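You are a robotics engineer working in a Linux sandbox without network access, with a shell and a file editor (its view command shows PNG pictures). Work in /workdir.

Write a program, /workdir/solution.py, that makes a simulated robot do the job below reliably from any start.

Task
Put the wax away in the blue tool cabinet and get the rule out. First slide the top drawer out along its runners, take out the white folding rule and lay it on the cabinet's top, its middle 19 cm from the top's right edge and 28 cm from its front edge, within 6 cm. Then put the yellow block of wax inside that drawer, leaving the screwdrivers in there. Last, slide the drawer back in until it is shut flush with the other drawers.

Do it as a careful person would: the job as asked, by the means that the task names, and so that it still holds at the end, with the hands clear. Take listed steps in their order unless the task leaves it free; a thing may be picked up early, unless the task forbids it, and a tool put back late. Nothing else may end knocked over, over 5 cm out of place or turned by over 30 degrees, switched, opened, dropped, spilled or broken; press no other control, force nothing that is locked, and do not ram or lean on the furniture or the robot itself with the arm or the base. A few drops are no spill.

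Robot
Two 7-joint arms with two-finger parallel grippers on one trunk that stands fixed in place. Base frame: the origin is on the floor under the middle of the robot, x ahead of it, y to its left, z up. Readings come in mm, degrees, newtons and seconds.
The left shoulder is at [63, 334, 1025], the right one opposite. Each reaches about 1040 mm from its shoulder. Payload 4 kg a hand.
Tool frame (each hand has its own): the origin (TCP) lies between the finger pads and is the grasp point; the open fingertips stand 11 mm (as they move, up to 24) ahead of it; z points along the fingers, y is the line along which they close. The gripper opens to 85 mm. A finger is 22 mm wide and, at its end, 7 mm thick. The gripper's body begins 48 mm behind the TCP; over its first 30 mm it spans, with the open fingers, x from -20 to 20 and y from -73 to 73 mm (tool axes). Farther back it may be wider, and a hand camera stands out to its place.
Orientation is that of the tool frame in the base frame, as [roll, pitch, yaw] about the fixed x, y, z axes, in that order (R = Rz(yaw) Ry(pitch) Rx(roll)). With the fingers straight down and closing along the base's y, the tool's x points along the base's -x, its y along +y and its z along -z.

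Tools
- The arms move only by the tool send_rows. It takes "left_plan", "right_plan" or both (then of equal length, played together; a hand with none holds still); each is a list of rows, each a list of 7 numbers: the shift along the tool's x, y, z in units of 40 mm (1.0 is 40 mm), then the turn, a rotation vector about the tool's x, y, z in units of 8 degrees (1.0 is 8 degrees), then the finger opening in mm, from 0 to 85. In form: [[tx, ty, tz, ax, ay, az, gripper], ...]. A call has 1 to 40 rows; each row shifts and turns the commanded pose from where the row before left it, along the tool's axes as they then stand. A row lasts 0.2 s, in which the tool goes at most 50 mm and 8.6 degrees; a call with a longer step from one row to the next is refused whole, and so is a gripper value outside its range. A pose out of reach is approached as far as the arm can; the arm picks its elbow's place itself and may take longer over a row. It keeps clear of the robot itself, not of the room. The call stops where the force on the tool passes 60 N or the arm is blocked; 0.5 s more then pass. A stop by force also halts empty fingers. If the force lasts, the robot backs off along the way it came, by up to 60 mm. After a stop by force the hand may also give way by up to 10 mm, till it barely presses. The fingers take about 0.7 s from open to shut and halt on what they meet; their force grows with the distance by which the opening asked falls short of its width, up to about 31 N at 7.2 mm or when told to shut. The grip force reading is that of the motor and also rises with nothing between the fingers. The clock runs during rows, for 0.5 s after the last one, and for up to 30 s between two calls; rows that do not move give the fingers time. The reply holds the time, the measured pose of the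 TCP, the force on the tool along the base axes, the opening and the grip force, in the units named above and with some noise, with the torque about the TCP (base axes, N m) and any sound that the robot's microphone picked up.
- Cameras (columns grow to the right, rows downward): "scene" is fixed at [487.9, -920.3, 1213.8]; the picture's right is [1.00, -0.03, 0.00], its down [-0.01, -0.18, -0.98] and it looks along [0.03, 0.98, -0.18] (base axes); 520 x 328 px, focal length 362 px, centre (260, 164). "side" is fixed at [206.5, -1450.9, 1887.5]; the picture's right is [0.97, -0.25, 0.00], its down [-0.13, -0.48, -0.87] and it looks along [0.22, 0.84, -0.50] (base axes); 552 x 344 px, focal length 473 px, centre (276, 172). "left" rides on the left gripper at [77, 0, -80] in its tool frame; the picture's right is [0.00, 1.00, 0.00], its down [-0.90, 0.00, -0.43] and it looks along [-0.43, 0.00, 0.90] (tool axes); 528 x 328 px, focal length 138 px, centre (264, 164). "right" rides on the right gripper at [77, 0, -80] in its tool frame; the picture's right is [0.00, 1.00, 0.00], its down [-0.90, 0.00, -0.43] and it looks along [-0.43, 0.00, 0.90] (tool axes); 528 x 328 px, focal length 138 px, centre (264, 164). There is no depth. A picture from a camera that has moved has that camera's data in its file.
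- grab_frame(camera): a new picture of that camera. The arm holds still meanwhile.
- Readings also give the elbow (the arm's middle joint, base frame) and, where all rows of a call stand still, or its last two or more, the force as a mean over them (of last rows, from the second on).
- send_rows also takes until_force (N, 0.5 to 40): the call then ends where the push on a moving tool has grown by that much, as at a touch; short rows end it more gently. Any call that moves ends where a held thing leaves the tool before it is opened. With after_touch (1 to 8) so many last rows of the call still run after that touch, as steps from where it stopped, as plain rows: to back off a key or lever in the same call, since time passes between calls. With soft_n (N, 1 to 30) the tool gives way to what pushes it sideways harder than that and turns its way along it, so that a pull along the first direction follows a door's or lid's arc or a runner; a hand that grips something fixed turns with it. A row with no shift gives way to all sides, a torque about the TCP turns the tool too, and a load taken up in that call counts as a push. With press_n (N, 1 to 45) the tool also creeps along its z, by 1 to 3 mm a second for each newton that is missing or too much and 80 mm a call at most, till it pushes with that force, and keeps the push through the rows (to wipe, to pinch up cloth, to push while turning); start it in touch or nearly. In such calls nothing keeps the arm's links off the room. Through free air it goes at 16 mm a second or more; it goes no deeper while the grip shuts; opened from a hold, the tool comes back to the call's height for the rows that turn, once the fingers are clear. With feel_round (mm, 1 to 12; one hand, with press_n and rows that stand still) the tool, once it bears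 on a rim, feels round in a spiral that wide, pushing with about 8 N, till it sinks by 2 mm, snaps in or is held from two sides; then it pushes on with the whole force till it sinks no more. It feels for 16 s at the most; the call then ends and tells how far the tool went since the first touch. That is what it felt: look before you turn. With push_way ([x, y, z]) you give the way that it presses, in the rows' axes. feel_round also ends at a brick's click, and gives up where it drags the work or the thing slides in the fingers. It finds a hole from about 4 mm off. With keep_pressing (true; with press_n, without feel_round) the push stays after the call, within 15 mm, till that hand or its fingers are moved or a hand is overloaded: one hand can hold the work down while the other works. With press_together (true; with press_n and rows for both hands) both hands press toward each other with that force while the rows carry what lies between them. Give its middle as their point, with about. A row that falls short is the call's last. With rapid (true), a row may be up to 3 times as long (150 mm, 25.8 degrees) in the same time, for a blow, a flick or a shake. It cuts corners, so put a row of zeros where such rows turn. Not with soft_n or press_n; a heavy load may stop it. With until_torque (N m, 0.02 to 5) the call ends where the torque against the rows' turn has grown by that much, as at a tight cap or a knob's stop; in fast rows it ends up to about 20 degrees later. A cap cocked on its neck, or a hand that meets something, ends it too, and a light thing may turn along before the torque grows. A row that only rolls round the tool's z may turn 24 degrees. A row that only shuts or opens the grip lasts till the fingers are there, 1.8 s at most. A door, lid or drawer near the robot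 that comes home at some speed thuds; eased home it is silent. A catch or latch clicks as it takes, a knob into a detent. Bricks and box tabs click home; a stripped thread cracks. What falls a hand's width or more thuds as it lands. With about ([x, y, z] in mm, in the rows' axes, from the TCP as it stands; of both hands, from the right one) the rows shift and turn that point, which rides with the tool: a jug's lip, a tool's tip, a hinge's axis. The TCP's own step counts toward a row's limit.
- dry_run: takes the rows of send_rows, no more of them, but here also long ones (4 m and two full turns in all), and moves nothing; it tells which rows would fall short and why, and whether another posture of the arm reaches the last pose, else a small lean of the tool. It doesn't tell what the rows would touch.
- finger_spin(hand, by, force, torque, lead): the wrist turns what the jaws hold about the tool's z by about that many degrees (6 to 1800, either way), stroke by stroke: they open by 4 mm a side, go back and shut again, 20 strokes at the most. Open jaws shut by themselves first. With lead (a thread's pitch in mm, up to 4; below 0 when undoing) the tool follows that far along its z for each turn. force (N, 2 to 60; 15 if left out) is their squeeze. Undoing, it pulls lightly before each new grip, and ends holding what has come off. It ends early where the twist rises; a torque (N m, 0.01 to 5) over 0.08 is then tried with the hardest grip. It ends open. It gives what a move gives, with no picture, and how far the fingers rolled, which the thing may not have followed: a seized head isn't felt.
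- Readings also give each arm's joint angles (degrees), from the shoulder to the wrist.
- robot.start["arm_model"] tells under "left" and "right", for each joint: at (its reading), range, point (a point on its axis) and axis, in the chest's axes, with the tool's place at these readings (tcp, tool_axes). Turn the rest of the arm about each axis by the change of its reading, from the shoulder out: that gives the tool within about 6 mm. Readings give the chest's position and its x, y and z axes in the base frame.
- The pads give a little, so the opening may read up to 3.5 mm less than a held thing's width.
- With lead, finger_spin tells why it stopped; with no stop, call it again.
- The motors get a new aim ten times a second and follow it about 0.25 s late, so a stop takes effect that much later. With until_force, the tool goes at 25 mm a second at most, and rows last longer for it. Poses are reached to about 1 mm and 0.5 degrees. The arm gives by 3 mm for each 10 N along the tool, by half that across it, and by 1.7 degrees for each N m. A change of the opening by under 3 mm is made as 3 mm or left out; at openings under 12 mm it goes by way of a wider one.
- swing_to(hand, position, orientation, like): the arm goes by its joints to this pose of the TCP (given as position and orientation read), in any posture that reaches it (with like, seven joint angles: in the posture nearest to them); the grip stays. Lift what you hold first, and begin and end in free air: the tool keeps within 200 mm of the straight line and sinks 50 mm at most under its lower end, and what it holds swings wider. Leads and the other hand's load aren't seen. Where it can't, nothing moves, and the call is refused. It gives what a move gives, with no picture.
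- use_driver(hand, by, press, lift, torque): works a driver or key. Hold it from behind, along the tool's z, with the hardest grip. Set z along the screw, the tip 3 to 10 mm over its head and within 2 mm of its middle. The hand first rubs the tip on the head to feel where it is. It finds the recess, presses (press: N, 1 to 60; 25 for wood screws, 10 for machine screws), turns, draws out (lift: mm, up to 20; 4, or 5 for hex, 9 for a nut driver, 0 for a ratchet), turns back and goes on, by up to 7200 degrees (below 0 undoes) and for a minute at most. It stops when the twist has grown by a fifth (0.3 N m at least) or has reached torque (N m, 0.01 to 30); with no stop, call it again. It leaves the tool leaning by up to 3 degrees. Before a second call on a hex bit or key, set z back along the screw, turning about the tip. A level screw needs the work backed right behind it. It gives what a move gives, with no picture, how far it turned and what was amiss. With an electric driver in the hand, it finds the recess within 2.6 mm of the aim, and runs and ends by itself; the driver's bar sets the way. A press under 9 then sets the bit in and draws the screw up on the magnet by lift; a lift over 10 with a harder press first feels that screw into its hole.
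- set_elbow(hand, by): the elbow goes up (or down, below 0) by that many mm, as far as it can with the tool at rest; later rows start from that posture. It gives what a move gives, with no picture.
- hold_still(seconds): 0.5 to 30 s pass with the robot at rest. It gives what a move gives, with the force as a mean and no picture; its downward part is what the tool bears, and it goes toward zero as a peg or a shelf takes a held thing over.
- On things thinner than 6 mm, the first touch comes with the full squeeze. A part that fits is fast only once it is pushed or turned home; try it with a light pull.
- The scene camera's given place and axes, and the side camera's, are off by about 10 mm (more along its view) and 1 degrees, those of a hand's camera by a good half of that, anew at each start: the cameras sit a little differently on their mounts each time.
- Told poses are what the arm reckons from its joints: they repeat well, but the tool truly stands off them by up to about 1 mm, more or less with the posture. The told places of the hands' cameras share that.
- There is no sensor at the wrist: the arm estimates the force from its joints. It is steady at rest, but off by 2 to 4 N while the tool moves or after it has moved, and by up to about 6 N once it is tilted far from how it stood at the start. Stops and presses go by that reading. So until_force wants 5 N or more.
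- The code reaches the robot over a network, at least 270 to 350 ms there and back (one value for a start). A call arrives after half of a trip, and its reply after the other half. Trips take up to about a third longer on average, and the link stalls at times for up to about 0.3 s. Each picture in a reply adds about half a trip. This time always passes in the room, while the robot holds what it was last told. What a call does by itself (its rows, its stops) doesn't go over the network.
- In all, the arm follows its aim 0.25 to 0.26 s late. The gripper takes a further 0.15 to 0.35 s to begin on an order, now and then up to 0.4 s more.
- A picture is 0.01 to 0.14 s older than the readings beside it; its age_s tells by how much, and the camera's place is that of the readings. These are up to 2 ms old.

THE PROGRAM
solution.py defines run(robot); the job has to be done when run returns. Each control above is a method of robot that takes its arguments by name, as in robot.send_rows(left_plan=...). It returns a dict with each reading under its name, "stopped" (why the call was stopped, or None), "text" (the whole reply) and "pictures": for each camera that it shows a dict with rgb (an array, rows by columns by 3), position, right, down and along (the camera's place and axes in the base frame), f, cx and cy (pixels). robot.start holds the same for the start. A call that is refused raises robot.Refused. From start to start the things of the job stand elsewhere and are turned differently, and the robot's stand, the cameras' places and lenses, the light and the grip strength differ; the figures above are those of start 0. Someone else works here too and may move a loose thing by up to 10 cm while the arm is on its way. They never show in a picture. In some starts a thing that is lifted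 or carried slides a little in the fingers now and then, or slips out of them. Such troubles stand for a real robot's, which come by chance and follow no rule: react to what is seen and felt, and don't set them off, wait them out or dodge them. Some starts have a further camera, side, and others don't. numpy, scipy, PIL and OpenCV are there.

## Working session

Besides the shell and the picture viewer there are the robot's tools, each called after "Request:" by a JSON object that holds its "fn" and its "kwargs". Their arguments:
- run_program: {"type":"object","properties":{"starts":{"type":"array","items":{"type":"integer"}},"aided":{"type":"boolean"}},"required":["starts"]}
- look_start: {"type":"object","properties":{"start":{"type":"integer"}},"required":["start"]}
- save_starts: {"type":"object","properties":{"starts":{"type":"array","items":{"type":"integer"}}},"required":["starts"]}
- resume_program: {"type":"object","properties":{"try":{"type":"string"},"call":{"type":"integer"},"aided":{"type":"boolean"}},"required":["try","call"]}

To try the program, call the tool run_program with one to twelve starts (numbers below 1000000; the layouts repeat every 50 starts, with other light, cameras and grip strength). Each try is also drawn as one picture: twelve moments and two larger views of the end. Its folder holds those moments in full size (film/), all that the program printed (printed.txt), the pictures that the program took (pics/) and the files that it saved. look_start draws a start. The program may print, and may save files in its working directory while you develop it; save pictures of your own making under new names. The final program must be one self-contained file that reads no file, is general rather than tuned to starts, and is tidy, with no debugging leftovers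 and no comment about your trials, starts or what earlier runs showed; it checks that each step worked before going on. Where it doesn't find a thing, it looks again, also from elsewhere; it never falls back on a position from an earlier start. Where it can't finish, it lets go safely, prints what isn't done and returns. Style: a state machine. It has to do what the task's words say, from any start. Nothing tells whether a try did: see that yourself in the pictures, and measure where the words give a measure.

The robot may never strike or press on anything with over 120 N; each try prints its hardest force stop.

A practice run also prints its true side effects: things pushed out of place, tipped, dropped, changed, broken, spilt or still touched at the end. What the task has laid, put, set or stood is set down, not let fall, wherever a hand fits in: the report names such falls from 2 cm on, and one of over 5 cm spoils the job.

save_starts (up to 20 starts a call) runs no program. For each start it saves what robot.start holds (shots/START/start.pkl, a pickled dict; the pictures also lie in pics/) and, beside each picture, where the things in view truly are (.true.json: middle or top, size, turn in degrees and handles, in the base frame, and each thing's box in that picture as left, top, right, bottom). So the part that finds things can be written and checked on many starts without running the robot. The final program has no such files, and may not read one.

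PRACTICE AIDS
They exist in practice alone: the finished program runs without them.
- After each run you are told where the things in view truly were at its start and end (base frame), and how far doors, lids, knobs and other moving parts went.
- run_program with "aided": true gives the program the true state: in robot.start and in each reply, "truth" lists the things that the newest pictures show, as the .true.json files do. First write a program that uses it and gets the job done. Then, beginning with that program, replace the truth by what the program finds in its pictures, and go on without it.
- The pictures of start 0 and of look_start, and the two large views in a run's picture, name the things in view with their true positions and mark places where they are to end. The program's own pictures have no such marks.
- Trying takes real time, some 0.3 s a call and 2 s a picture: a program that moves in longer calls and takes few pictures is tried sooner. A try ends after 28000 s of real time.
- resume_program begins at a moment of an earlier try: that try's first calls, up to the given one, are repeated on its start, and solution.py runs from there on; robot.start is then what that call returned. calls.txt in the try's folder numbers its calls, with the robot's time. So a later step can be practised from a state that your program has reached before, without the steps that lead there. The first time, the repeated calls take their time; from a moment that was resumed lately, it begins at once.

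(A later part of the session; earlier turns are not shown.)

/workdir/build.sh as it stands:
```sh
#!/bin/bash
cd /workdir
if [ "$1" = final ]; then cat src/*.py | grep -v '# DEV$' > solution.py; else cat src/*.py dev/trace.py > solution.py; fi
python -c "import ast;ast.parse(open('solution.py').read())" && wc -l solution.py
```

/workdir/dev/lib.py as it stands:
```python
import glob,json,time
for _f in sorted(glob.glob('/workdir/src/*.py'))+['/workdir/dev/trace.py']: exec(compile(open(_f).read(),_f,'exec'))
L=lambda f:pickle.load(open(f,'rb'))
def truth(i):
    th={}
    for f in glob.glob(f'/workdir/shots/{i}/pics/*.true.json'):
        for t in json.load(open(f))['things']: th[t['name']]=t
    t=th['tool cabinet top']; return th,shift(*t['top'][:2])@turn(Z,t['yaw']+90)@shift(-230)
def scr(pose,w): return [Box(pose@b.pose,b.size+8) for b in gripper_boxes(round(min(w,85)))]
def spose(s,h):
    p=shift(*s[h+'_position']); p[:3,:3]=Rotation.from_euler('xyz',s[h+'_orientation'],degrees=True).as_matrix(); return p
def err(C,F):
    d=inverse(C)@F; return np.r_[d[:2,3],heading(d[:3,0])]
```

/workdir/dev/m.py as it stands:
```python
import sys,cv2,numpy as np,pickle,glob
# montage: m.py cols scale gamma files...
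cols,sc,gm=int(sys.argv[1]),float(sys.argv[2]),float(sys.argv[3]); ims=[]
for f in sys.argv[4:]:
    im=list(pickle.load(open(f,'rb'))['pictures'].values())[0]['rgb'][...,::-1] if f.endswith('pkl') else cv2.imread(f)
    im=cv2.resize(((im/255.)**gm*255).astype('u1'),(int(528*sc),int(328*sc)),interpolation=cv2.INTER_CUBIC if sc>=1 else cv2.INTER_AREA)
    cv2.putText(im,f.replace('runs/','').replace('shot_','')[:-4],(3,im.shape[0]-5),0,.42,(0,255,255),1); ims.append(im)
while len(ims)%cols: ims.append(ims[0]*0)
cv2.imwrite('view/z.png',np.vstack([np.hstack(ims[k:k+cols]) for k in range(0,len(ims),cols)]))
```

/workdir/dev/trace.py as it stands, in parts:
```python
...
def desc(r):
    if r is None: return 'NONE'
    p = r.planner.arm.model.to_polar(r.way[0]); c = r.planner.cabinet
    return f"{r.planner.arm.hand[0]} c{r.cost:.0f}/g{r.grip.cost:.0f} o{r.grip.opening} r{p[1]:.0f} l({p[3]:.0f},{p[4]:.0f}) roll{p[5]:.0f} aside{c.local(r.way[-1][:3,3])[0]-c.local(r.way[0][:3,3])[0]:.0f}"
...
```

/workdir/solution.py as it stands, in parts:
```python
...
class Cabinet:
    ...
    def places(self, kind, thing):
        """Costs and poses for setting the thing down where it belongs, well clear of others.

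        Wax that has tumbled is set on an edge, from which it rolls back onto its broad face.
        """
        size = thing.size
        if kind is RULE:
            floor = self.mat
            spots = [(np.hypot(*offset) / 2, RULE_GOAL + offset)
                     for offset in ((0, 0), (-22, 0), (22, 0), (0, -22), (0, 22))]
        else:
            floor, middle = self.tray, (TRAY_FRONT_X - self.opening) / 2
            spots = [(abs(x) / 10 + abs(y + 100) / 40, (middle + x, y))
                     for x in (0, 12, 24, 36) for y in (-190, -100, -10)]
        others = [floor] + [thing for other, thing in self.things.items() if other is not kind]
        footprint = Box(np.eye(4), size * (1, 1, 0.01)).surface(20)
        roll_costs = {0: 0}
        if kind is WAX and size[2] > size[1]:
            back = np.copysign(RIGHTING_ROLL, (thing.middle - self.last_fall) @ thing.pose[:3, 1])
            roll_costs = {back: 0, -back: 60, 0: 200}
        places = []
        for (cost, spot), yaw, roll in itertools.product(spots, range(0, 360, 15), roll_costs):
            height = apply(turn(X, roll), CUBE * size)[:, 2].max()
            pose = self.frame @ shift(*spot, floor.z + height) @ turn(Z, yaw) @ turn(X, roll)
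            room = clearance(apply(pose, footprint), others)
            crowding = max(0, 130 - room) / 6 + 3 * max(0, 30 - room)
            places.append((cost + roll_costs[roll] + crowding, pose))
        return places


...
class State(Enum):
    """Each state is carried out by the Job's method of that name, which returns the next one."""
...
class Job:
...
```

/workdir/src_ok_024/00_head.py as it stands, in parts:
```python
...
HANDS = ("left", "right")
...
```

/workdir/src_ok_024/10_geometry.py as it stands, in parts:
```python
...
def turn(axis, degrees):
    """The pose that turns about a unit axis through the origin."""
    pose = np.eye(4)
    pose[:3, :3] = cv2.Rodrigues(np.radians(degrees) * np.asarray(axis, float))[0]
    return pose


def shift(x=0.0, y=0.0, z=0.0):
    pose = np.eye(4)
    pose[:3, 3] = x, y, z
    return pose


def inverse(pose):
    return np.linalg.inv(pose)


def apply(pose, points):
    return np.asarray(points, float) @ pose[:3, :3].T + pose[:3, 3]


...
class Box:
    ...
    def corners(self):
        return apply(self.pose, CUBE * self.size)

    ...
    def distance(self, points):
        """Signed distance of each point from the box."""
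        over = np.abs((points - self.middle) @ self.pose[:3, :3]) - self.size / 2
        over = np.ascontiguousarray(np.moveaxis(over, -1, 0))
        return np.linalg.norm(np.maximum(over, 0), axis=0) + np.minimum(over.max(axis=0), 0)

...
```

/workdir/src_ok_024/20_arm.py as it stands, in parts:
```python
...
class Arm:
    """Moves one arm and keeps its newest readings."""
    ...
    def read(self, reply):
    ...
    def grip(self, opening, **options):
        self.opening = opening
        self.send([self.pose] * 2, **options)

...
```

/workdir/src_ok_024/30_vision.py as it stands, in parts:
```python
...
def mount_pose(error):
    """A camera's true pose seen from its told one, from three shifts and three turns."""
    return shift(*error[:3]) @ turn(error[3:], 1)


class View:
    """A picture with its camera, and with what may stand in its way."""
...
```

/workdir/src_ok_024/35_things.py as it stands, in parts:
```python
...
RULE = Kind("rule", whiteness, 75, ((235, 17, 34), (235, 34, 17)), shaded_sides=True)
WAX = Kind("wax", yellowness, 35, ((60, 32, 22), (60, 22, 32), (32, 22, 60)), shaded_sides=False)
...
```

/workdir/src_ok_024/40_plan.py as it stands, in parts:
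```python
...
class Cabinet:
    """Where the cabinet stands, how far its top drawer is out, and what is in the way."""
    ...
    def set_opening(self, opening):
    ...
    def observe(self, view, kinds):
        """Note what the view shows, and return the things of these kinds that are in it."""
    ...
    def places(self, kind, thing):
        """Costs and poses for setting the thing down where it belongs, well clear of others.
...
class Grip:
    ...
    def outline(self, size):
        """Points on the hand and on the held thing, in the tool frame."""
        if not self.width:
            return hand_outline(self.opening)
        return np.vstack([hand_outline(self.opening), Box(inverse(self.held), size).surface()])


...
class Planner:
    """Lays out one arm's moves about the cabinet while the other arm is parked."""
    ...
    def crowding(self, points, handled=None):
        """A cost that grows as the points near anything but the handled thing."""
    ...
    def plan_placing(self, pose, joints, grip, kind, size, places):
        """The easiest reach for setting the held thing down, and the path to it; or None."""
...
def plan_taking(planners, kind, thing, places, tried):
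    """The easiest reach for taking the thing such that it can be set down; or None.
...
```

```bash
cd /workdir && awk '/STATE PICK_UP/{n++} n>=2' runs/026_start39/printed.txt | cut -c1-260 | head -60; echo; echo ======; grep -v '^ *$' runs/026_start31/printed.txt | cut -c1-200 | sed -n 1,90p; python - <<'E'
import pickle,glob
for f in sorted(glob.glob('runs/026_start31/shot_*.pkl')):
    d=pickle.load(open(f,'rb')); print(f[-18:],d.get('time_s'),[ (t['centre'],t['yaw']) for t in d.get('truth',[]) if 'gogg' in t['name']])
E
```

```text
STATE PICK_UP
  PLAN l c44/g32 o76 r519 l(-0,0) roll-89 aside0
    176.9 r park<use 330,-486,1152 o 180,0,60 F 1,-1,2 w 84.7 q -3,-1,27,88,0,93,90
    180.7 l go<approach 531,113,1042 o 180,0,-114 F 0,1,0 w 85.0 q 23,30,-3,67,1,84,88
    181.8 l move<settle 530,115,1043 o 180,0,-114 F 0,0,-1 w 85.0 q 23,29,-3,68,1,83,89
  SEEN #12 rule [ 284. -150.  977.] yaw 45 m0.97  err [ 2. -1.  0.] -0 wax [ 43. -31. 971.] yaw 66 m0.98  err [1. 1. 0.] -0 clutter 594 213
    187.2 l grip<approach 531,115,1043 o 180,0,-114 F 0,0,-1 w 76.3 q 23,29,-3,68,1,83,88
    188.7 l ease<approach 532,117,1032 o 180,0,-115 F 1,0,0 w 76.3 q 22,30,-3,70,2,81,89
  SEEN #13 rule [ 284. -150.  977.] yaw 45 m0.83  err [ 2. -1.  0.] -0 wax [ 44. -31. 971.] yaw 66 m0.97  err [1. 1. 0.] -0 clutter 594 213
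    195.0 l ease<pick_up 532,118,996 o 180,0,-115 F 1,-1,0 w 76.3 q 22,31,-4,74,2,75,89
    197.2 l grip<pick_up 532,118,996 o -180,0,-114 F 1,-1,1 w 31.8 q 22,31,-3,74,2,75,89
    199.4 l ease<pick_up 531,118,1031 o -180,0,-114 F 1,-1,-1 w 0.0 q 22,30,-4,70,2,81,89 stopped in row 6 (left hand): the held thing left the tool; the commanded pose is now the measured one
PICK_UP: stopped in row 6 (left hand): the held thing left the tool; the commanded pose is now the measured one
STATE RECOVER
    200.7 l pause<recover 531,118,1030 o -180,0,-114 F 1,-1,-1 w 0.0 q 22,30,-4,70,2,81,89
    202.8 l grip<clear_hand 531,118,1031 o -180,0,-114 F 1,-1,-1 w 76.3 q 22,30,-4,70,2,81,89
STATE TAKE_STOCK
  SEEN #14 rule [ 284. -149.  977.] yaw 45 m0.78  err [ 2. -1.  0.] -0 wax [ 44. -31. 971.] yaw 63 m0.98  err [0. 2. 0.] 0 clutter 594 213
STATE PICK_UP
  PLAN l c44/g32 o76 r518 l(-0,-0) roll87 aside0
    213.8 l go<approach 531,118,1043 o 180,0,63 F 0,0,0 w 85.0 q 43,31,35,69,-17,84,-74
  SEEN #15 rule [ 214. -219.  977.] yaw 42 m0.77  err [-68. -70.   0.] -3 wax [ 44. -33. 971.] yaw 63 m0.97  err [ 0. -1.  0.] 0 clutter 591 204
    219.1 l grip<approach 532,118,1043 o 180,0,63 F 0,0,0 w 76.3 q 43,31,35,69,-17,84,-74
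    220.8 l ease<approach 532,115,1032 o 180,0,63 F 1,0,0 w 76.3 q 43,32,34,70,-17,83,-74
  SEEN #16 rule [-110.  -80.  816.] yaw 92 m0.75  err [-392.   70. -161.] 47 wax [ 44. -33. 971.] yaw 63 m0.98  err [ 1. -1.  0.] -0 clutter 591 204
    227.9 l ease<pick_up 533,115,996 o -180,0,63 F 0,1,1 w 76.3 q 44,33,35,75,-19,78,-73
    230.1 l grip<pick_up 533,116,996 o -180,0,63 F 0,1,1 w 31.8 q 44,33,35,75,-19,78,-73
    232.9 l ease<pick_up 532,116,1044 o 180,0,62 F 1,-1,-2 w 31.8 q 44,31,35,69,-18,85,-73
STATE SET_DOWN
  PLAN l c128/g32 o45 r468 l(0,-0) roll143 aside0
    236.9 l set_down 345,-42,1045 o -180,0,90 F 0,0,-1 w 31.8 q 78,25,41,79,-16,82,-128
    244.9 l ease<set_down 343,-42,870 o -180,0,90 F 0,0,-2 w 31.8 q 75,35,35,98,-24,54,-121
    248.9 l touch_down<set_down 343,-42,835 o -180,0,90 F 2,0,0 w 31.8 q 74,38,33,100,-26,49,-119 stopped in row 16 (left hand): the force on the tool changed by as much as was asked; the commanded pose now lies on the row's line, as far along as the tool got
    250.6 l grip<set_down 343,-42,835 o -180,0,90 F 2,0,0 w 44.8 q 74,38,33,100,-26,49,-119
    259.8 l ease<set_down 344,-42,1045 o 180,0,90 F 0,0,-1 w 44.8 q 77,24,39,80,-15,81,-129
    261.7 l grip<set_down 344,-42,1045 o -180,0,90 F 0,0,-1 w 84.7 q 77,25,39,80,-15,81,-129
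STATE TAKE_STOCK
  SEEN #17 wax [-144. -192.  810.] yaw 88 m0.96  err [ 1. -1.  0.] -2 clutter 591 204
    268.2 l go<visit 302,78,1100 o -180,0,-46 F 1,0,-1 w 84.7 q 61,5,16,92,-1,84,2
  SEEN #18 wax [-146. -189.  810.] yaw 89 m0.95  err [-1.  1.  0.] -1 clutter 591 209
    273.5 l go<visit 658,77,1140 o 180,-15,-23 F 1,0,-2 w 84.7 q 31,40,27,34,-20,93,7
  SEEN #19 rule [ 281. -149.  977.] yaw 45 m0.97  err [-1. -1.  0.] -0 clutter 431 209
STATE SHUT_DRAWER
    281.8 l go<shut_drawer 107,29,1042 o -180,0,-180 F 2,1,0 w 0.0 q 69,1,-12,106,0,73,98
    282.9 l move<settle 107,28,1045 o -180,0,180 F 0,1,0 w 0.0 q 69,1,-12,106,0,73,100
    288.5 l ease<shut_drawer 107,28,924 o -180,0,-180 F 1,0,0 w 0.0 q 74,10,-8,122,2,49,97
    302.2 l shut_drawer<<module> 425,28,924 o 180,0,180 F -5,0,0 w 0.0 q 41,29,2,92,-1,60,142
    306.7 l shut_drawer<<module> 443,28,926 o 180,0,180 F -2,0,0 w 0.0 q 39,30,2,88,-1,61,143 heard: click stopped in row 18 (left hand): the force on the tool changed by as much as was asked; the commanded pose now lies on the row's line, as far along as the 
  SHUT -0.9152278760861918
    308.3 l move<shut_drawer 418,28,925 o 180,0,180 F 1,0,-1 w 0.0 q 41,28,1,93,0,59,140
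    313.5 l ease<clear_hand 418,28,1034 o 180,0,180 F 2,0,-1 w 0.0 q 40,22,0,80,0,77,140
    318.9 l go<shut_drawer 428,148,1079 o 180,0,-26 F 1,-1,-1 w 85.0 q 51,14,33,86,-8,82,9
  OPENING 4.0 0.0
STATE WITHDRAW
    323.0 l park<withdraw 329,485,1151 o -180,0,-60 F 0,-1,-1 w 85.0 q 16,-2,44,89,2,93,89
The job is done.
                                                                                                                                                                                                                                                                    

======
    0.0 l __init__<__init__ 406,215,1138 o -180,0,180 F 0,0,0 w 85.2 q -36,22,-80,81,22,95,138
    0.0 r __init__<__init__ 346,-147,1184 o 180,0,-180 F 0,0,0 w 85.2 q 32,4,0,77,0,99,148
STATE SURVEY
  spot score 1.0310606
    5.0 l park<survey 328,484,1150 o -180,0,-60 F -2,-2,0 w 85.2 q -80,1,-50,87,0,92,90
    8.4 l swing<park 328,485,1150 o -180,0,-60 F -1,-3,0 w 85.2 q -80,1,-50,87,1,92,90
    12.6 r park<survey 327,-485,1150 o -180,0,60 F 1,1,0 w 85.2 q -1,-2,29,89,1,93,90
    15.8 l travel<survey 610,280,1169 o -173,7,-140 F -2,-4,0 w 85.2 q -18,37,-60,47,37,100,116
    18.0 l raise_elbow<survey 611,281,1170 o -173,7,-140 F -2,-4,2 w 85.2 q -7,30,-27,48,15,95,127 left hand out of reach, approached as far as the arm can: row 1
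    21.0 l travel<survey 650,150,1170 o -166,-5,-87 F -1,-2,1 w 85.2 q 11,36,-17,37,12,94,65
    24.5 l travel<survey 580,215,1170 o 180,-5,-12 F 0,-3,-1 w 85.2 q 10,29,-4,46,2,100,-1
    29.6 l park<survey 329,486,1150 o 180,0,120 F -1,-2,0 w 85.2 q -8,-1,22,89,0,92,-90
    34.4 r travel<survey 610,21,1170 o 166,14,166 F 0,1,0 w 85.2 q 34,36,3,36,-2,88,136
    37.5 r travel<survey 648,150,1170 o 147,-11,113 F -2,0,-1 w 85.2 q 42,42,10,33,-9,71,73
    40.7 r travel<survey 580,85,1171 o -180,-20,38 F -1,1,1 w 85.2 q 45,39,22,31,-17,91,5
  rim fit [ 7.1 -2.   0.1  9.9  4.8  5.   0.3 -0.4 -0.  -4.  -5.7 -8.7  0.2 -0.3  0. ] 718 0.5563179813193813
  FRAME [717.1 148.4] 0.1 true ([718.0, 150.0, 960.0], 0.0)
  SEEN #6 wax [ 112. -263.  971.] yaw 3 m0.96  err [-0. -1.  0.] -1 clutter 514 0
STATE CRACK_DRAWER
    50.0 r travel<flip_wrist 353,128,1119 o 129,-18,133 F -1,1,0 w 85.2 q 57,2,1,114,-4,10,71
    51.0 r move<settle 354,130,1121 o 130,-19,133 F -1,1,0 w 85.2 q 58,2,1,114,-1,11,67
    54.0 r swing<flip_wrist 366,151,1100 o 112,-22,139 F -2,2,-1 w 85.2 q 59,9,1,128,0,-28,67
    55.8 r travel<crack_drawer 391,188,1038 o 98,-6,130 F -4,2,-1 w 85.2 q 82,34,12,128,-33,-63,88
    58.1 r move<crack_drawer 389,188,916 o 98,-6,130 F -2,-1,-2 w 55.2 q 80,54,10,128,-32,-80,75
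    61.4 r ease<crack_drawer 450,188,917 o 98,-6,130 F -1,-1,0 w 55.2 q 74,55,14,124,-23,-76,74
    63.2 r grip<crack_drawer 451,188,918 o 97,-6,130 F -1,-1,3 w 27.1 q 74,55,14,124,-24,-76,74
    65.6 r move<pull_to 360,187,918 o 96,-5,129 F 2,2,1 w 26.4 q 86,55,10,128,-40,-81,77
    67.8 r pull_to<crack_drawer 351,187,918 o 96,-4,129 F 4,2,-2 w 26.4 q 87,56,9,129,-41,-82,77
  PULLED 100.0 98.95234992770958
    70.1 r grip<clear_hand 351,187,918 o 96,-5,129 F -1,1,-1 w 55.9 q 87,56,9,129,-41,-82,77
    77.8 r ease<clear_hand 316,188,1049 o 96,-5,129 F -3,0,-2 w 55.9 q 93,32,9,130,-49,-68,96
    79.8 r travel<flip_wrist 311,181,1099 o 113,-27,143 F -3,-1,-1 w 55.9 q 56,10,-8,129,-2,-28,64
    82.7 r swing<flip_wrist 301,159,1121 o 130,-23,136 F -2,0,-1 w 55.9 q 59,2,-5,114,-1,10,62
STATE DRAW_OUT
    85.5 r go<draw_out 380,117,1059 o -180,0,90 F 0,1,0 w 84.7 q 58,34,7,57,-4,90,38
  OPENING 97.0 98.95234992770958
    87.8 r draw_out 382,118,970 o -180,0,90 F 0,2,0 w 84.7 q 57,36,6,69,-3,75,38
    90.5 r ease<draw_out 381,118,920 o -180,0,90 F 0,-1,0 w 84.7 q 58,38,6,75,-5,67,39
    93.0 r grip<draw_out 380,118,921 o -180,0,90 F -1,0,3 w 49.9 q 58,38,6,75,-5,67,39
    97.5 r move<pull_to 174,118,921 o 180,0,90 F 2,2,-1 w 49.9 q 78,27,3,95,-2,57,16
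    99.7 r pull_to<draw_out 164,118,921 o 180,0,90 F 3,3,0 w 49.9 q 79,27,3,96,-2,57,15
  PULLED 315.0 314.27266029255674
    101.5 r grip<clear_hand 161,117,922 o 180,0,90 F 0,1,-1 w 80.9 q 79,27,3,96,-2,57,14
    106.4 r ease<clear_hand 161,118,1023 o 180,0,90 F -1,1,1 w 80.9 q 78,21,2,84,-1,74,14
    108.4 r go<visit 300,78,1100 o -180,0,60 F -3,2,0 w 85.2 q 67,22,13,69,-5,89,4
STATE TAKE_STOCK
  SEEN #8 rule [-171.  -59.  816.] yaw 175 m0.95  err [-0. -1.  0.] 0 wax [ 113. -264.  971.] yaw 10 m0.86  err [ 0. -2.  0.] 6 clutter 514 113
STATE PICK_UP
  PLAN r c13/g3 o61 r494 l(27,14) roll118 aside18
    117.6 r go<approach 341,88,1040 o -179,-30,175 F -3,-1,0 w 85.2 q 36,44,-17,52,-12,103,124
  SEEN #9 rule [-171.  -56.  816.] yaw 175 m0.98  err [-1.  1.  0.] 0 clutter 514 94
    121.5 r grip<approach 341,88,1040 o -179,-30,175 F -3,-1,0 w 61.2 q 36,44,-17,52,-12,103,124
    129.5 r ease<approach 340,92,866 o 180,-30,175 F -2,0,0 w 61.2 q 35,52,-16,69,-11,79,132
  SEEN #10 rule [-171.  -57.  816.] yaw 175 m0.98  err [-0.  1.  0.] 0 clutter 514 118
    135.2 r ease<pick_up 322,90,831 o 180,-30,175 F -2,-2,2 w 61.2 q 36,53,-15,75,-12,73,133
    137.2 r grip<pick_up 322,90,830 o 180,-30,175 F -3,-2,1 w 16.8 q 36,53,-15,75,-12,72,133
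    147.0 r ease<pick_up 341,92,1040 o -180,-30,175 F -4,-1,-2 w 16.8 q 36,44,-17,51,-13,104,124
STATE SET_DOWN
  PLAN r c13/g3 o30 r775 l(-13,-27) roll-25 aside0
    155.8 r set_down 761,-2,1040 o -180,-30,0 F 1,1,-1 w 16.8 q 39,50,27,39,-8,65,-25
    157.3 r ease<set_down 761,-1,1026 o -180,-30,0 F 1,1,-1 w 16.8 q 39,51,26,41,-8,64,-25
    161.5 r touch_down<set_down 762,-2,991 o 180,-30,0 F 1,0,-1 w 16.8 q 40,52,26,46,-8,58,-25 stopped in row 16 (right hand): the force on the tool changed by as much as was asked; the commanded pose
    163.1 r grip<set_down 762,-2,991 o 180,-30,0 F 1,1,0 w 30.5 q 40,52,26,46,-8,58,-25
    165.8 r ease<set_down 761,-2,1039 o -180,-30,0 F 0,1,0 w 30.5 q 38,51,26,38,-8,67,-24
    167.8 r grip<set_down 761,-2,1038 o 180,-30,0 F 0,1,0 w 85.2 q 38,51,26,38,-8,67,-24
STATE TAKE_STOCK
  SEEN #11 rule [ 279. -154.  977.] yaw 0 m0.92  err [-1. -2.  0.] 0 clutter 514 118
    171.6 r go<visit 657,79,1141 o 180,-25,34 F 0,2,-2 w 85.2 q 38,44,14,29,-11,82,3
  SEEN #12 rule [ 281. -152.  977.] yaw 0 m0.97  err [ 0. -1.  0.] 0 clutter 455 104
    176.8 r go<visit 300,76,1100 o -180,0,60 F 0,3,0 w 85.2 q 63,22,6,70,-2,89,3
    177.8 r move<settle 300,78,1100 o -180,0,59 F -2,2,2 w 85.2 q 63,22,6,68,-3,90,2
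  SEEN #13 wax [ 112. -264.  971.] yaw 7 m0.88  err [-0. -1.  0.] 3 clutter 455 131
STATE PICK_UP
  PLAN r c0/g0 o76 r581 l(-0,0) roll-15 aside0
    183.5 r go<approach 600,-115,1036 o -180,0,7 F 0,0,2 w 85.2 q 30,40,21,52,-13,90,-7
  SEEN #14 wax [ 162. -293.  971.] yaw 7 m0.96  err [ 0. -2.  0.] 2 clutter 455 131
PICK_UP: the wax lies elsewhere now
STATE RECOVER
    188.3 r pause<recover 600,-115,1036 o -180,0,7 F -2,1,2 w 85.2 q 30,40,21,52,-13,90,-7
STATE TAKE_STOCK
  SEEN #15 wax [ 162. -293.  971.] yaw 6 m0.96  err [ 0. -2.  0.] 1 clutter 455 131
STATE PICK_UP
  PLAN r c10/g10 o85 r618 l(-0,-0) roll79 aside0
    195.3 r go<approach 649,-146,1032 o 180,0,96 F -1,2,1 w 85.2 q 18,46,4,39,-3,95,80
  SEEN #16 rule [ 282. -151.  977.] yaw 180 m0.88  err [2. 1. 0.] -0 wax [ 162. -292.  971.] yaw 6 m0.93  err [ 1. -0.  0.] 1 clutter 455 131
    199.8 r grip<approach 649,-146,1032 o 180,0,96 F 0,3,0 w 85.2 q 19,46,4,39,-3,95,80
    201.3 r ease<approach 649,-143,1020 o 180,0,96 F 0,-1,1 w 85.2 q 19,46,4,41,-2,92,80
  SEEN #17 rule [ 282. -150.  977.] yaw 0 m0.74  err [1. 2. 0.] 0 wax [ 162. -292.  971.] yaw 6 m0.95  err [ 1. -0.  0.] 1 clutter 455 131
    206.7 r ease<pick_up 650,-144,982 o -180,0,95 F -1,1,1 w 85.2 q 18,47,3,47,-3,86,79
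    209.0 r grip<pick_up 650,-144,982 o -180,0,95 F -1,1,1 w 60.0 q 18,47,3,47,-3,86,79
1/shot_01_left.pkl None [([647.0, 250.0, 997.0], -75.0)]
1/shot_02_left.pkl None [([647.0, 250.0, 997.0], -75.0)]
1/shot_03_left.pkl None [([647.0, 250.0, 997.0], -75.0)]
/shot_04_right.pkl None [([647.0, 250.0, 997.0], -75.0)]
/shot_05_right.pkl None [([647.0, 250.0, 997.0], -75.0)]
/shot_06_right.pkl None [([647.0, 250.0, 997.0], -75.0)]
/shot_07_right.pkl None [([647.0, 250.0, 997.0], -75.0)]
/shot_08_right.pkl None [([647.0, 250.0, 997.0], -75.0)]
/shot_09_right.pkl None [([647.0, 250.0, 997.0], -75.0)]
/shot_10_right.pkl None [([647.0, 250.0, 997.0], -75.0)]
/shot_11_right.pkl None [([648.0, 252.0, 997.0], -74.0)]
/shot_12_right.pkl None [([648.0, 252.0, 997.0], -74.0)]
/shot_13_right.pkl None [([648.0, 252.0, 997.0], -74.0)]
/shot_14_right.pkl None [([648.0, 252.0, 997.0], -74.0)]
/shot_15_right.pkl None [([648.0, 252.0, 997.0], -74.0)]
/shot_16_right.pkl None [([648.0, 252.0, 997.0], -74.0)]
/shot_17_right.pkl None [([648.0, 252.0, 997.0], -74.0)]
/shot_18_right.pkl None [([648.0, 252.0, 997.0], -74.0)]
/shot_19_right.pkl None [([648.0, 252.0, 997.0], -74.0)]
/shot_20_right.pkl None [([648.0, 252.0, 997.0], -74.0)]
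```

```bash
cd /workdir && python dev/m.py 3 1 0.8 runs/026_start39/shot_1[56]*.pkl runs/026_start31/shot_0[2358]*.pkl; cat dev/dbg.py; cat dev/t18.py; cat dev/mkdrop.py | head -50
```

```text
# dbg.py kind files... : draw the candidates of find_thing
exec(open('dev/lib.py').read())
kind={'rule':RULE,'wax':WAX}[sys.argv[1]]; ims=[]
orig=fit_thing
for f in sys.argv[2:]:
    r=L(f); pic=list(r['pictures'].values())[0]; cab=Cabinet(r['frame']); cab.set_opening(r['opening']); c=[]
    def fit_thing(view,blob,*a):
        t=orig(view,blob,*a); c.append((t,blob,a)); return t
    v=View(pic,r['mount'],scr(r['pose'],max(r['width'],0))); got=cab.observe(v,[kind])
    c.sort(key=lambda x:-x[0].match); print(f,bool(got),[(round(float(t.match),2),cab.local(t.middle).round().tolist(),a[0],a[2]) for t,b,a in c[:3]])
    im=((pic['rgb'][...,::-1]/255.)**.7*255).astype('u1')
    px=np.moveaxis(np.indices(im.shape[:2])[::-1],0,-1); z=c[0][0].floor.z if c else MAT_Z
    hid=~v.sees(v.on_level(px,z+20)); im[hid]=im[hid]*.7+(0,0,60)
    im=cv2.resize(im,None,fx=1.,fy=1.)
    if c:
        t,b,a=c[0]
        for k in cv2.findContours(np.uint8(b),0,1)[0]: cv2.polylines(im,[np.int32(k*1.)],True,(0,255,0),1)
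        cv2.polylines(im,[np.int32(cv2.convexHull(np.float32(v.project(t.corners()).clip(-3e3,3e3)))*1.)],True,(255,0,255),1)
    ims.append(im)
while len(ims)%3: ims.append(ims[0]*0)
cv2.imwrite('view/z.png',np.vstack([np.hstack(ims[k:k+3]) for k in range(0,len(ims),3)]))
# t18.py runs... : finder on saved shots, listing wrong finds
exec(open('dev/lib.py').read())
from multiprocessing import Pool
def one(f):
    r=L(f)
    if 'frame' not in r: return []
    pic=list(r['pictures'].values())[0]; out=[]
    cab=Cabinet(r['frame']); cab.set_opening(r['opening']); t0=time.time()
    got=cab.observe(View(pic,r['mount'],scr(r['pose'],max(r['width'],0))),[RULE,WAX])
    for kind,nm in ((RULE,'folding rule'),(WAX,'beeswax block')):
        t=got.get(kind); tt=r['TRUTH'].get(nm)
        if t: out.append((f[5:-4],kind.name,round(t.match,2),cab.local(t.middle).round(),round(np.linalg.norm(t.middle-tt['centre'])) if tt else 999,round(time.time()-t0,1)))
    return out
if __name__=='__main__':
    cv2.setNumThreads(1)
    fs=sorted(sum([glob.glob(f'runs/{a}*/shot_*.pkl') for a in sys.argv[1:]],[]))
    with Pool(2) as p: R=sum(p.map(one,fs),[])
    print(len(fs),'shots',len(R),'finds; time',np.percentile([r[5] for r in R],[50,100]))
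    for r in R:
        if r[4]>14: print(*r)
# mkdrop.py allowed start:kind:x:yaw ...
import sys,json,glob,subprocess
tab={}
for a in sys.argv[2:]:
    s,k,x,y=a.split(':')
    for f in sorted(glob.glob(f'/workdir/shots/{int(s)%50}/pics/*.true.json')):
        d=json.load(open(f)); d=d if isinstance(d,list) else d.get('things',d)
        w=[t for t in d if t['name']=='beeswax block']
        if w: tab[tuple(w[0]['centre'][:2])]=(k,float(x),float(y)); break
subprocess.run('./build.sh')
open('solution.py','a').write(open('dev/drop.py').read().replace('DROPTABLE',repr(tab))+f'\nSETBACKS_ALLOWED={sys.argv[1]}\n')
```

View /workdir/view/z.png

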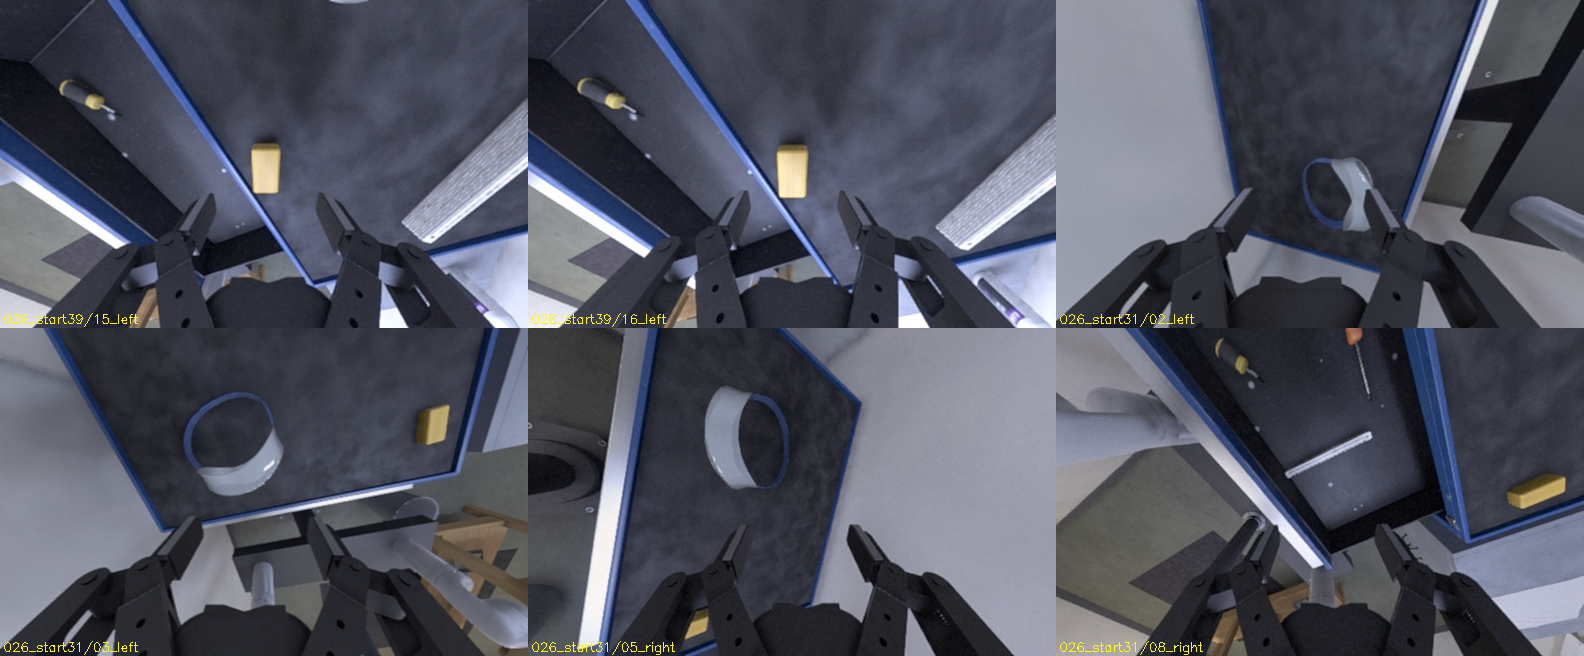

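```bash
cd /workdir && cat dev/lib.py; python dev/dbg.py rule runs/026_start39/shot_1[56]*.pkl; cp view/z.png view/z1.png; ls shots | tr '\n' ' '; python - <<'E'
import pickle
d=pickle.load(open('/workdir/runs/026_start31/shot_03_left.pkl','rb'))
print([t for t in d['truth'] if 'gogg' in t['name']])
E
```

```text
import glob,json,time
for _f in sorted(glob.glob('/workdir/src/*.py'))+['/workdir/dev/trace.py']: exec(compile(open(_f).read(),_f,'exec'))
L=lambda f:pickle.load(open(f,'rb'))
def truth(i):
    th={}
    for f in glob.glob(f'/workdir/shots/{i}/pics/*.true.json'):
        for t in json.load(open(f))['things']: th[t['name']]=t
    t=th['tool cabinet top']; return th,shift(*t['top'][:2])@turn(Z,t['yaw']+90)@shift(-230)
def scr(pose,w): return [Box(pose@b.pose,b.size+8) for b in gripper_boxes(round(min(w,85)))]
def spose(s,h):
    p=shift(*s[h+'_position']); p[:3,:3]=Rotation.from_euler('xyz',s[h+'_orientation'],degrees=True).as_matrix(); return p
def err(C,F):
    d=inverse(C)@F; return np.r_[d[:2,3],heading(d[:3,0])]
runs/026_start39/shot_15_left.pkl True [(0.77, [214.0, -219.0, 977.0], (235, 17, 34), 34), (0.72, [283.0, -152.0, 977.0], (235, 17, 34), 34), (0.68, [256.0, -191.0, 977.0], (235, 17, 34), 34)]
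runs/026_start39/shot_16_left.pkl True [(0.75, [-110.0, -80.0, 816.0], (235, 17, 34), 34), (0.66, [-118.0, -82.0, 808.0], (235, 34, 17), 17), (0.64, [192.0, -221.0, 977.0], (235, 17, 34), 34)]
0 1 10 11 12 13 14 15 16 17 18 19 2 20 21 22 23 24 25 26 27 28 29 3 4 5 6 7 8 9 [{'name': 'safety goggles', 'centre': [647.0, 250.0, 997.0], 'size': [164.0, 159.0, 76.0], 'yaw': -75.0, 'tilt': 1, 'foot_top_z': [959.0, 1036.0]}]
```

View /workdir/view/z1.png

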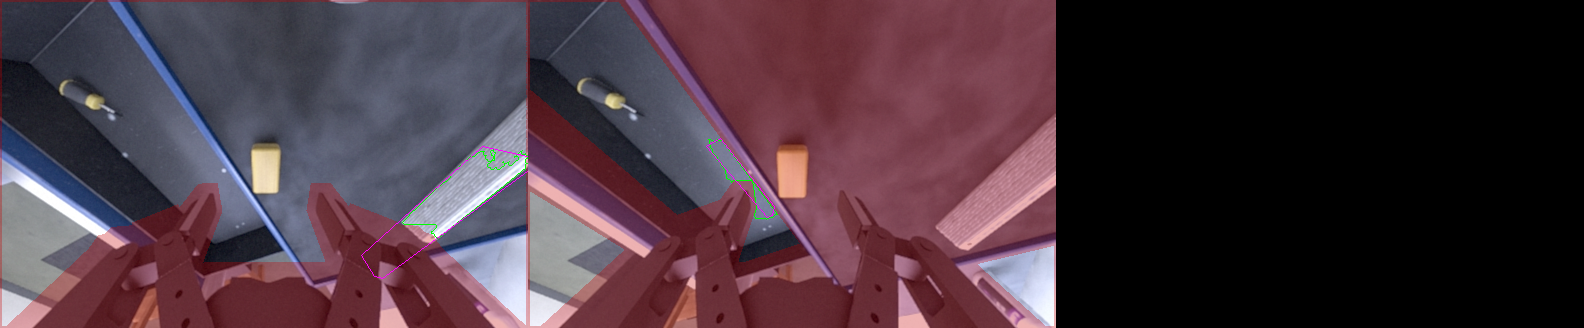

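Request:
{"fn": "save_starts", "kwargs": {"starts": [31,39]}}

```text
shots/31: start.pkl, pics/000_scene.true.json, pics/000_right.true.json, pics/000_left.true.json, pics/000_side.true.json
shots/39: start.pkl, pics/000_scene.true.json, pics/000_right.true.json, pics/000_left.true.json, pics/000_side.true.json
```

```bash
cd /workdir && cat > dev/t20.py <<'E'
exec(open('dev/lib.py').read())
class R: start=L('shots/31/start.pkl')
arms=[Arm(R,h) for h in HANDS]
fs=sorted(glob.glob('runs/026_start31/shot_*.pkl'))
r10=L(fs[9]); cab=Cabinet(r10['frame'])
for i,f in enumerate(fs[:10]):
    r=L(f); pic=list(r['pictures'].values())[0]
    if i==6: cab.set_opening(r10['opening']); continue
    m=mount_pose(np.array([9.9,4.8,5,.3,-.4,0])) if i<3 else r10['mount']
    cab.observe(View(pic,m,scr(r['pose'],r['width'])),[WAX] if i<6 else [RULE,WAX])
pl=[Planner(cab,*p) for p in (arms,arms[::-1])]
th=cab.things[RULE]; places=cab.places(RULE,th)
t=plan_taking(pl,RULE,th,places,[]); print(desc(t)); cab.things.pop(RULE)
h=t.way[-1]; p=t.planner
reach,path=p.plan_placing(h,np.array([36,44,-17,51,-13,104,124.]),t.grip,RULE,th.size,cab.places(RULE,th)); print(desc(reach))
o=reach.grip.outline(th.size)
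im=np.zeros((900,900,3),'u1'); P=lambda q:np.int32(np.c_[600-q[:,1],1050-q[:,0]])
for q in P(cab.mat.cells[cab.mat.taken]): cv2.circle(im,tuple(q),3,(200,200,200),-1)
g=Box(shift(647,250,997)@turn(Z,-75),np.array([164,159,76.])); cv2.polylines(im,[cv2.convexHull(P(g.corners()))],True,(0,0,255))
for q in path:
    b=Box(q@inverse(t.grip.held),th.size)
    print(q[:3,3],round(cab.mat.distance(apply(q,o)).min()),round(p.crowding(apply(q,o))),b.corners()[:,2].min())
    cv2.polylines(im,[cv2.convexHull(P(b.corners()))],True,(0,255,0))
cv2.imwrite('view/z.png',im)
E
python dev/t20.py
```

```text
    0.0 l __init__<<module> 406,215,1138 o -180,0,180 F 0,0,0 w 85.2 q -36,22,-80,81,22,95,138
    0.0 r __init__<<module> 346,-147,1184 o 180,0,-180 F 0,0,0 w 85.2 q 32,4,0,77,0,99,148
r c13/g3 o61 r496 l(27,14) roll117 aside18
r c13/g3 o30 r775 l(-13,-27) roll-25 aside0
[ 350.5   92.4 1065.6] 153 0 1031.7433013728084
[ 360.3   93.9 1091.6] 150 0 1054.4595678626772
[ 370.3   95.3 1099.6] 148 0 1059.1769723173104
[ 380.3   96.4 1099.5] 140 0 1055.9235848527885
[ 390.5   97.3 1099.5] 130 0 1052.727131202768
[ 400.7   98.1 1099.5] 121 0 1049.614754575679
[ 411.    98.6 1099.5] 114 0 1046.6127829994564
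[ 421.4   98.9 1099.4] 110 0 1043.746504086367
[ 431.8   99.  1099.4] 107 0 1041.0399490876612
[ 442.4   99.  1099.4] 104 0 1038.515688029612
[ 453.    98.7 1099.4] 101 0 1036.1946376296357
[ 463.7   98.1 1099.3] 95 0 1034.0958835844067
[ 474.4   97.4 1099.3] 92 0 1032.2365187020182
[ 485.2   96.5 1099.3] 89 0 1030.6314982183467
[ 496.    95.3 1099.3] 84 0 1029.2935134948818
[ 506.9   93.9 1099.2] 79 0 1028.2328851425732
[ 517.9   92.3 1099.2] 59 0 1027.457476454999
[ 528.8   90.5 1099.2] 41 0 1026.9726278656597
[ 539.9   88.4 1099.2] 23 0 1026.781112969855
[ 550.9   86.1 1099.1] 8 20 1026.755471944214
[ 562.    83.6 1099.1] -2 40 1026.8957047887368
[ 573.1   80.9 1099.1] -9 55 1027.329271326794
[ 584.2   77.9 1099.1] -12 59 1028.053397963086
[ 595.3   74.7 1099. ] -11 58 1029.0627442641128
[ 606.5   71.3 1099. ] 2 33 1030.3494469362954
[ 617.7   67.6 1099. ] 13 9 1031.9031853686847
[ 628.8   63.7 1099. ] 30 0 1033.7112681997914
[ 640.    59.6 1098.9] 51 0 1035.7587401937383
[ 651.1   55.2 1098.9] 70 0 1038.0285085424323
[ 662.3   50.6 1098.9] 78 0 1040.5014875491997
[ 673.4   45.8 1098.9] 80 0 1043.1567604966233
[ 684.5   40.7 1098.8] 85 0 1045.9717573584305
[ 695.6   35.4 1098.8] 92 0 1048.9224468833713
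[ 706.7   29.8 1098.8] 95 0 1051.9835414591785
[ 717.7   24.  1098.8] 98 0 1055.128713057917
[ 728.7   18.  1098.7] 104 0 1058.3308184711566
[ 739.6   11.7 1090.7] 105 0 1053.5621319652412
[ 750.5    5.2 1064.7] 112 0 1030.7945834240907
[ 761.4   -1.6 1038.6] 121 0 1007.9999999999998
```

View /workdir/view/z.png

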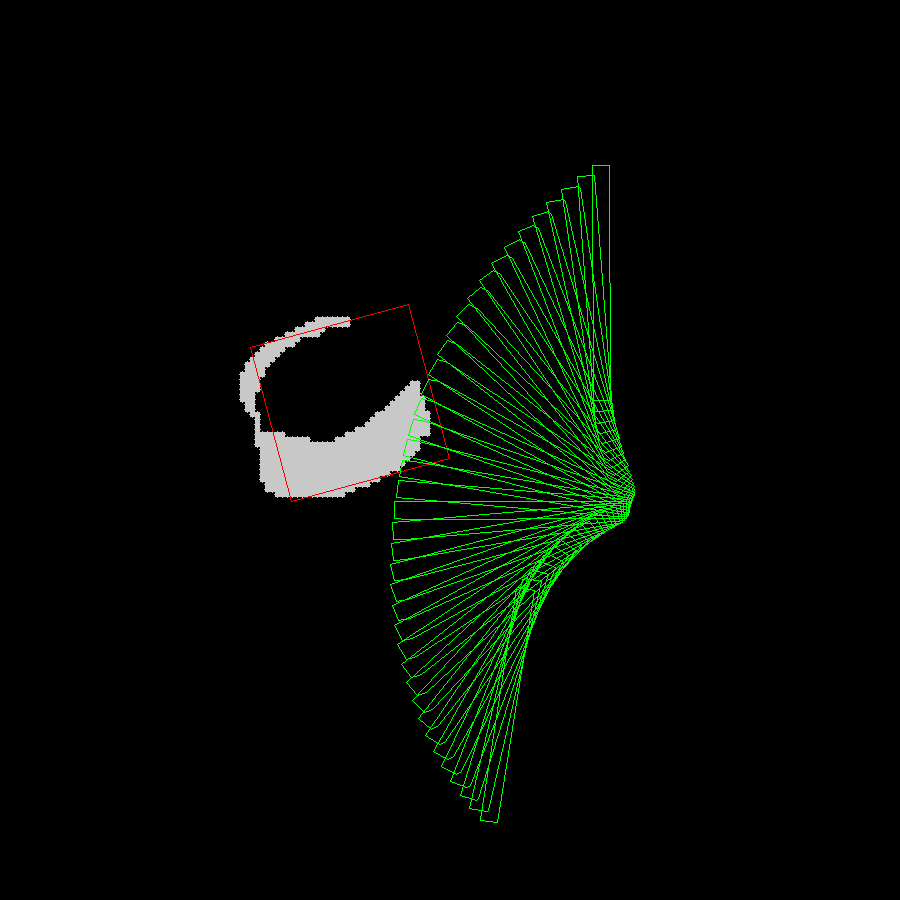

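```bash
cd /workdir && cat > dev/resume.py <<'E'

def run(robot):
    import types
    s0 = pickle.load(open('/workdir/shots/39/start.pkl', 'rb'))
    print(sorted(robot.start))
    for k in s0:
        if k not in robot.start: robot.start[k] = s0[k]
    job = Job(robot)
    sh = pickle.load(open('/workdir/runs/026_start39/shot_15_left.pkl', 'rb'))
    sr = pickle.load(open('/workdir/runs/026_start39/shot_10_right.pkl', 'rb'))
    job.cabinet = Cabinet(sh['frame']); job.cabinet.set_opening(sh['opening'])
    job.arms[0].mount, job.arms[1].mount = sh['mount'], sr['mount']
    job.planners = [Planner(job.cabinet, *pair) for pair in (job.arms, job.arms[::-1])]
    job.planner = job.planners[0]
    job.done[RULE] = True; job.laid.add(RULE)
    job.survey = lambda: State.TAKE_STOCK
    job.run()
    print(' ' * 3000)
E
./build.sh; cat dev/resume.py >> solution.py
```

```text
1675 solution.py
```

Request:
{"fn": "resume_program", "kwargs": {"try": "025_start39", "call": 70, "aided": true}}

```text
start 39: the program ran to its end; ended at 327 s after 30 calls; force stops 0; side effects: wax was dropped, not set down; beeswax block was let fall 18 cm into its place; picture: runs/028_start39/film.png
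truly, at the start (base frame, mm): top tool cabinet drawer middle [609.0, 150.0, 841.0], slid to 0.0 (shut 0.0, open 375.0); tool cabinet top top [718.0, 150.0, 960.0], turned -90.0 degrees; beeswax block middle [531.0, 116.0, 971.0], turned -114.0 degrees
truly, at the end (base frame, mm): top tool cabinet drawer middle [609.0, 150.0, 841.0], slid to -0.0 (shut 0.0, open 375.0); folding rule middle [770.0, -1.0, 977.0], turned 45.0 degrees; tool cabinet top top [718.0, 150.0, 960.0], turned -90.0 degrees; beeswax block middle [658.0, 47.0, 810.0], turned -120.0 degrees; safety goggles middle [699.0, 293.0, 997.0], turned -75.0 degrees
truly, parts that move: top tool cabinet drawer slides from 0 (shut) to 375 (open) mm: 0 at the start, 0 to 315.2 on the way, -0 at the end; second tool cabinet drawer slides from 0 (shut) to 375 (open) mm: 0 at the start, 0 to 0 on the way, 0 at the end; third tool cabinet drawer slides from 0 (shut) to 375 (open) mm: 0 at the start, 0 to 0 on the way, 0 at the end
```

```bash
cd /workdir && grep -v '^ *$' runs/028_start39/printed.txt | cut -c1-230 | head -32
```

```text
['arm_model', 'chest axes', 'chest position', "left joints allow a turn about the tool's z of", 'left_elbow', 'left_ft_force', 'left_grip_force', 'left_joint angles', 'left_mean force', 'left_orientation', 'left_position', 'left_t
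    206.6 l __init__<__init__ 345,48,1033 o 180,10,-45 F 1,0,0 w 84.7 q 58,21,20,84,-6,86,7
    206.6 r __init__<__init__ 327,-484,1148 o 180,0,60 F 0,0,-1 w 85.0 q 2,-2,31,90,1,92,89
STATE SURVEY
STATE TAKE_STOCK
  SEEN #1 wax [-125.  -97.  810.] yaw 56 m0.97  err [-1.  1.  0.] -1 clutter 0 177
STATE PICK_UP
  PLAN l c0/g0 o76 r412 l(-0,0) roll-82 aside0
    212.1 l go<approach 363,50,1037 o 180,0,-124 F 1,-1,-1 w 84.7 q 45,15,3,91,-1,74,83
  SEEN #2 wax [-123.  -97.  810.] yaw 56 m0.95  err [1. 1. 0.] -1 clutter 431 193
    216.0 l grip<approach 363,50,1037 o 180,0,-124 F 1,0,-1 w 75.9 q 45,15,4,90,-1,74,83
    224.0 l ease<approach 364,52,862 o 180,0,-124 F 1,0,0 w 75.9 q 46,28,5,109,-3,44,85
  SEEN #3 wax [-123.  -97.  810.] yaw 56 m0.98  err [1. 1. 0.] -1 clutter 431 193
    229.0 l ease<pick_up 365,52,827 o 180,0,-124 F 0,-1,-1 w 75.9 q 45,31,4,111,-3,38,85
    231.1 l grip<pick_up 365,52,827 o 180,0,-124 F 0,0,0 w 31.8 q 45,31,4,111,-3,38,85
    240.3 l ease<pick_up 365,51,1037 o 180,0,-124 F 1,0,-2 w 31.8 q 46,15,5,90,-1,74,83
STATE SET_DOWN
  PLAN l c0/g0 o45 r400 l(-0,0) roll-75 aside0
    241.5 l set_down 344,49,1035 o 180,0,-120 F 1,0,-2 w 31.8 q 48,14,4,93,-1,74,77
    249.6 l ease<set_down 344,47,863 o 180,0,-120 F 1,-1,-1 w 31.8 q 48,26,4,111,-3,43,78
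    253.3 l touch_down<set_down 344,49,827 o -180,0,-120 F 1,-1,0 w 31.8 q 47,30,4,113,-3,36,78 stopped in row 15 (left hand): the force on the tool changed by as much as was asked; the commanded pose now lies on the row's line, a
    255.0 l grip<set_down 344,49,827 o -180,0,-120 F 1,-1,0 w 44.8 q 47,30,4,113,-3,36,78
    264.2 l ease<set_down 344,49,1036 o -180,0,-120 F 0,-1,0 w 44.8 q 46,13,2,93,0,73,76
    266.0 l grip<set_down 344,49,1036 o -180,0,-120 F 0,-1,0 w 84.7 q 46,13,2,93,0,73,76
STATE TAKE_STOCK
  SEEN #4 wax [-145. -100.  810.] yaw 60 m0.96  err [1. 1. 0.] -0 clutter 445 191
    271.4 l go<visit 300,78,1100 o 180,0,-46 F 2,0,-2 w 84.7 q 52,5,7,92,-1,84,1
  SEEN #5 wax [-146. -101.  810.] yaw 60 m0.98  err [-1.  0.  0.] -0 clutter 445 208
    276.9 l go<visit 659,77,1139 o 180,-15,-23 F 0,-1,-2 w 84.7 q 29,40,20,34,-14,93,5
  SEEN #6 rule [ 281. -149.  977.] yaw 44 m0.98  err [-0. -0.  0.] -1 wax [-150. -101.  810.] yaw 62 m0.97  err [-5.  0.  0.] 2 clutter 399 208
STATE SHUT_DRAWER
    285.6 l go<shut_drawer 108,28,1044 o 180,0,180 F 1,-1,-1 w 0.0 q 62,1,-19,106,1,73,99
```

```bash
cd /workdir && ./build.sh; cat dev/resume.py >> solution.py; sed -i 's/for y in (-190, -100, -10)\]/for y in (-190,)]/' solution.py; grep -c 'for y in (-190,)' solution.py
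```

```text
1675 solution.py
1
```

Request:
{"fn": "resume_program", "kwargs": {"try": "025_start39", "call": 70, "aided": true}}

```text
start 39: the program ran to its end; ended at 453 s after 65 calls; force stops 0; side effects: none; picture: runs/029_start39/film.png
truly, at the start (base frame, mm): top tool cabinet drawer middle [609.0, 150.0, 841.0], slid to 0.0 (shut 0.0, open 375.0); tool cabinet top top [718.0, 150.0, 960.0], turned -90.0 degrees; beeswax block middle [531.0, 116.0, 971.0], turned -114.0 degrees
truly, at the end (base frame, mm): top tool cabinet drawer middle [609.0, 150.0, 841.0], slid to -0.0 (shut 0.0, open 375.0); folding rule middle [770.0, -1.0, 977.0], turned 45.0 degrees; tool cabinet top top [718.0, 150.0, 960.0], turned -90.0 degrees; beeswax block middle [659.0, -42.0, 810.0], turned -135.0 degrees; safety goggles middle [699.0, 293.0, 997.0], turned -75.0 degrees; stubby screwdriver middle [572.0, 339.0, 815.0], turned -65.0 degrees
truly, parts that move: top tool cabinet drawer slides from 0 (shut) to 375 (open) mm: 0 at the start, 0 to 315.2 on the way, -0 at the end; third tool cabinet drawer slides from 0 (shut) to 375 (open) mm: 0 at the start, 0 to 0 on the way, 0 at the end
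```

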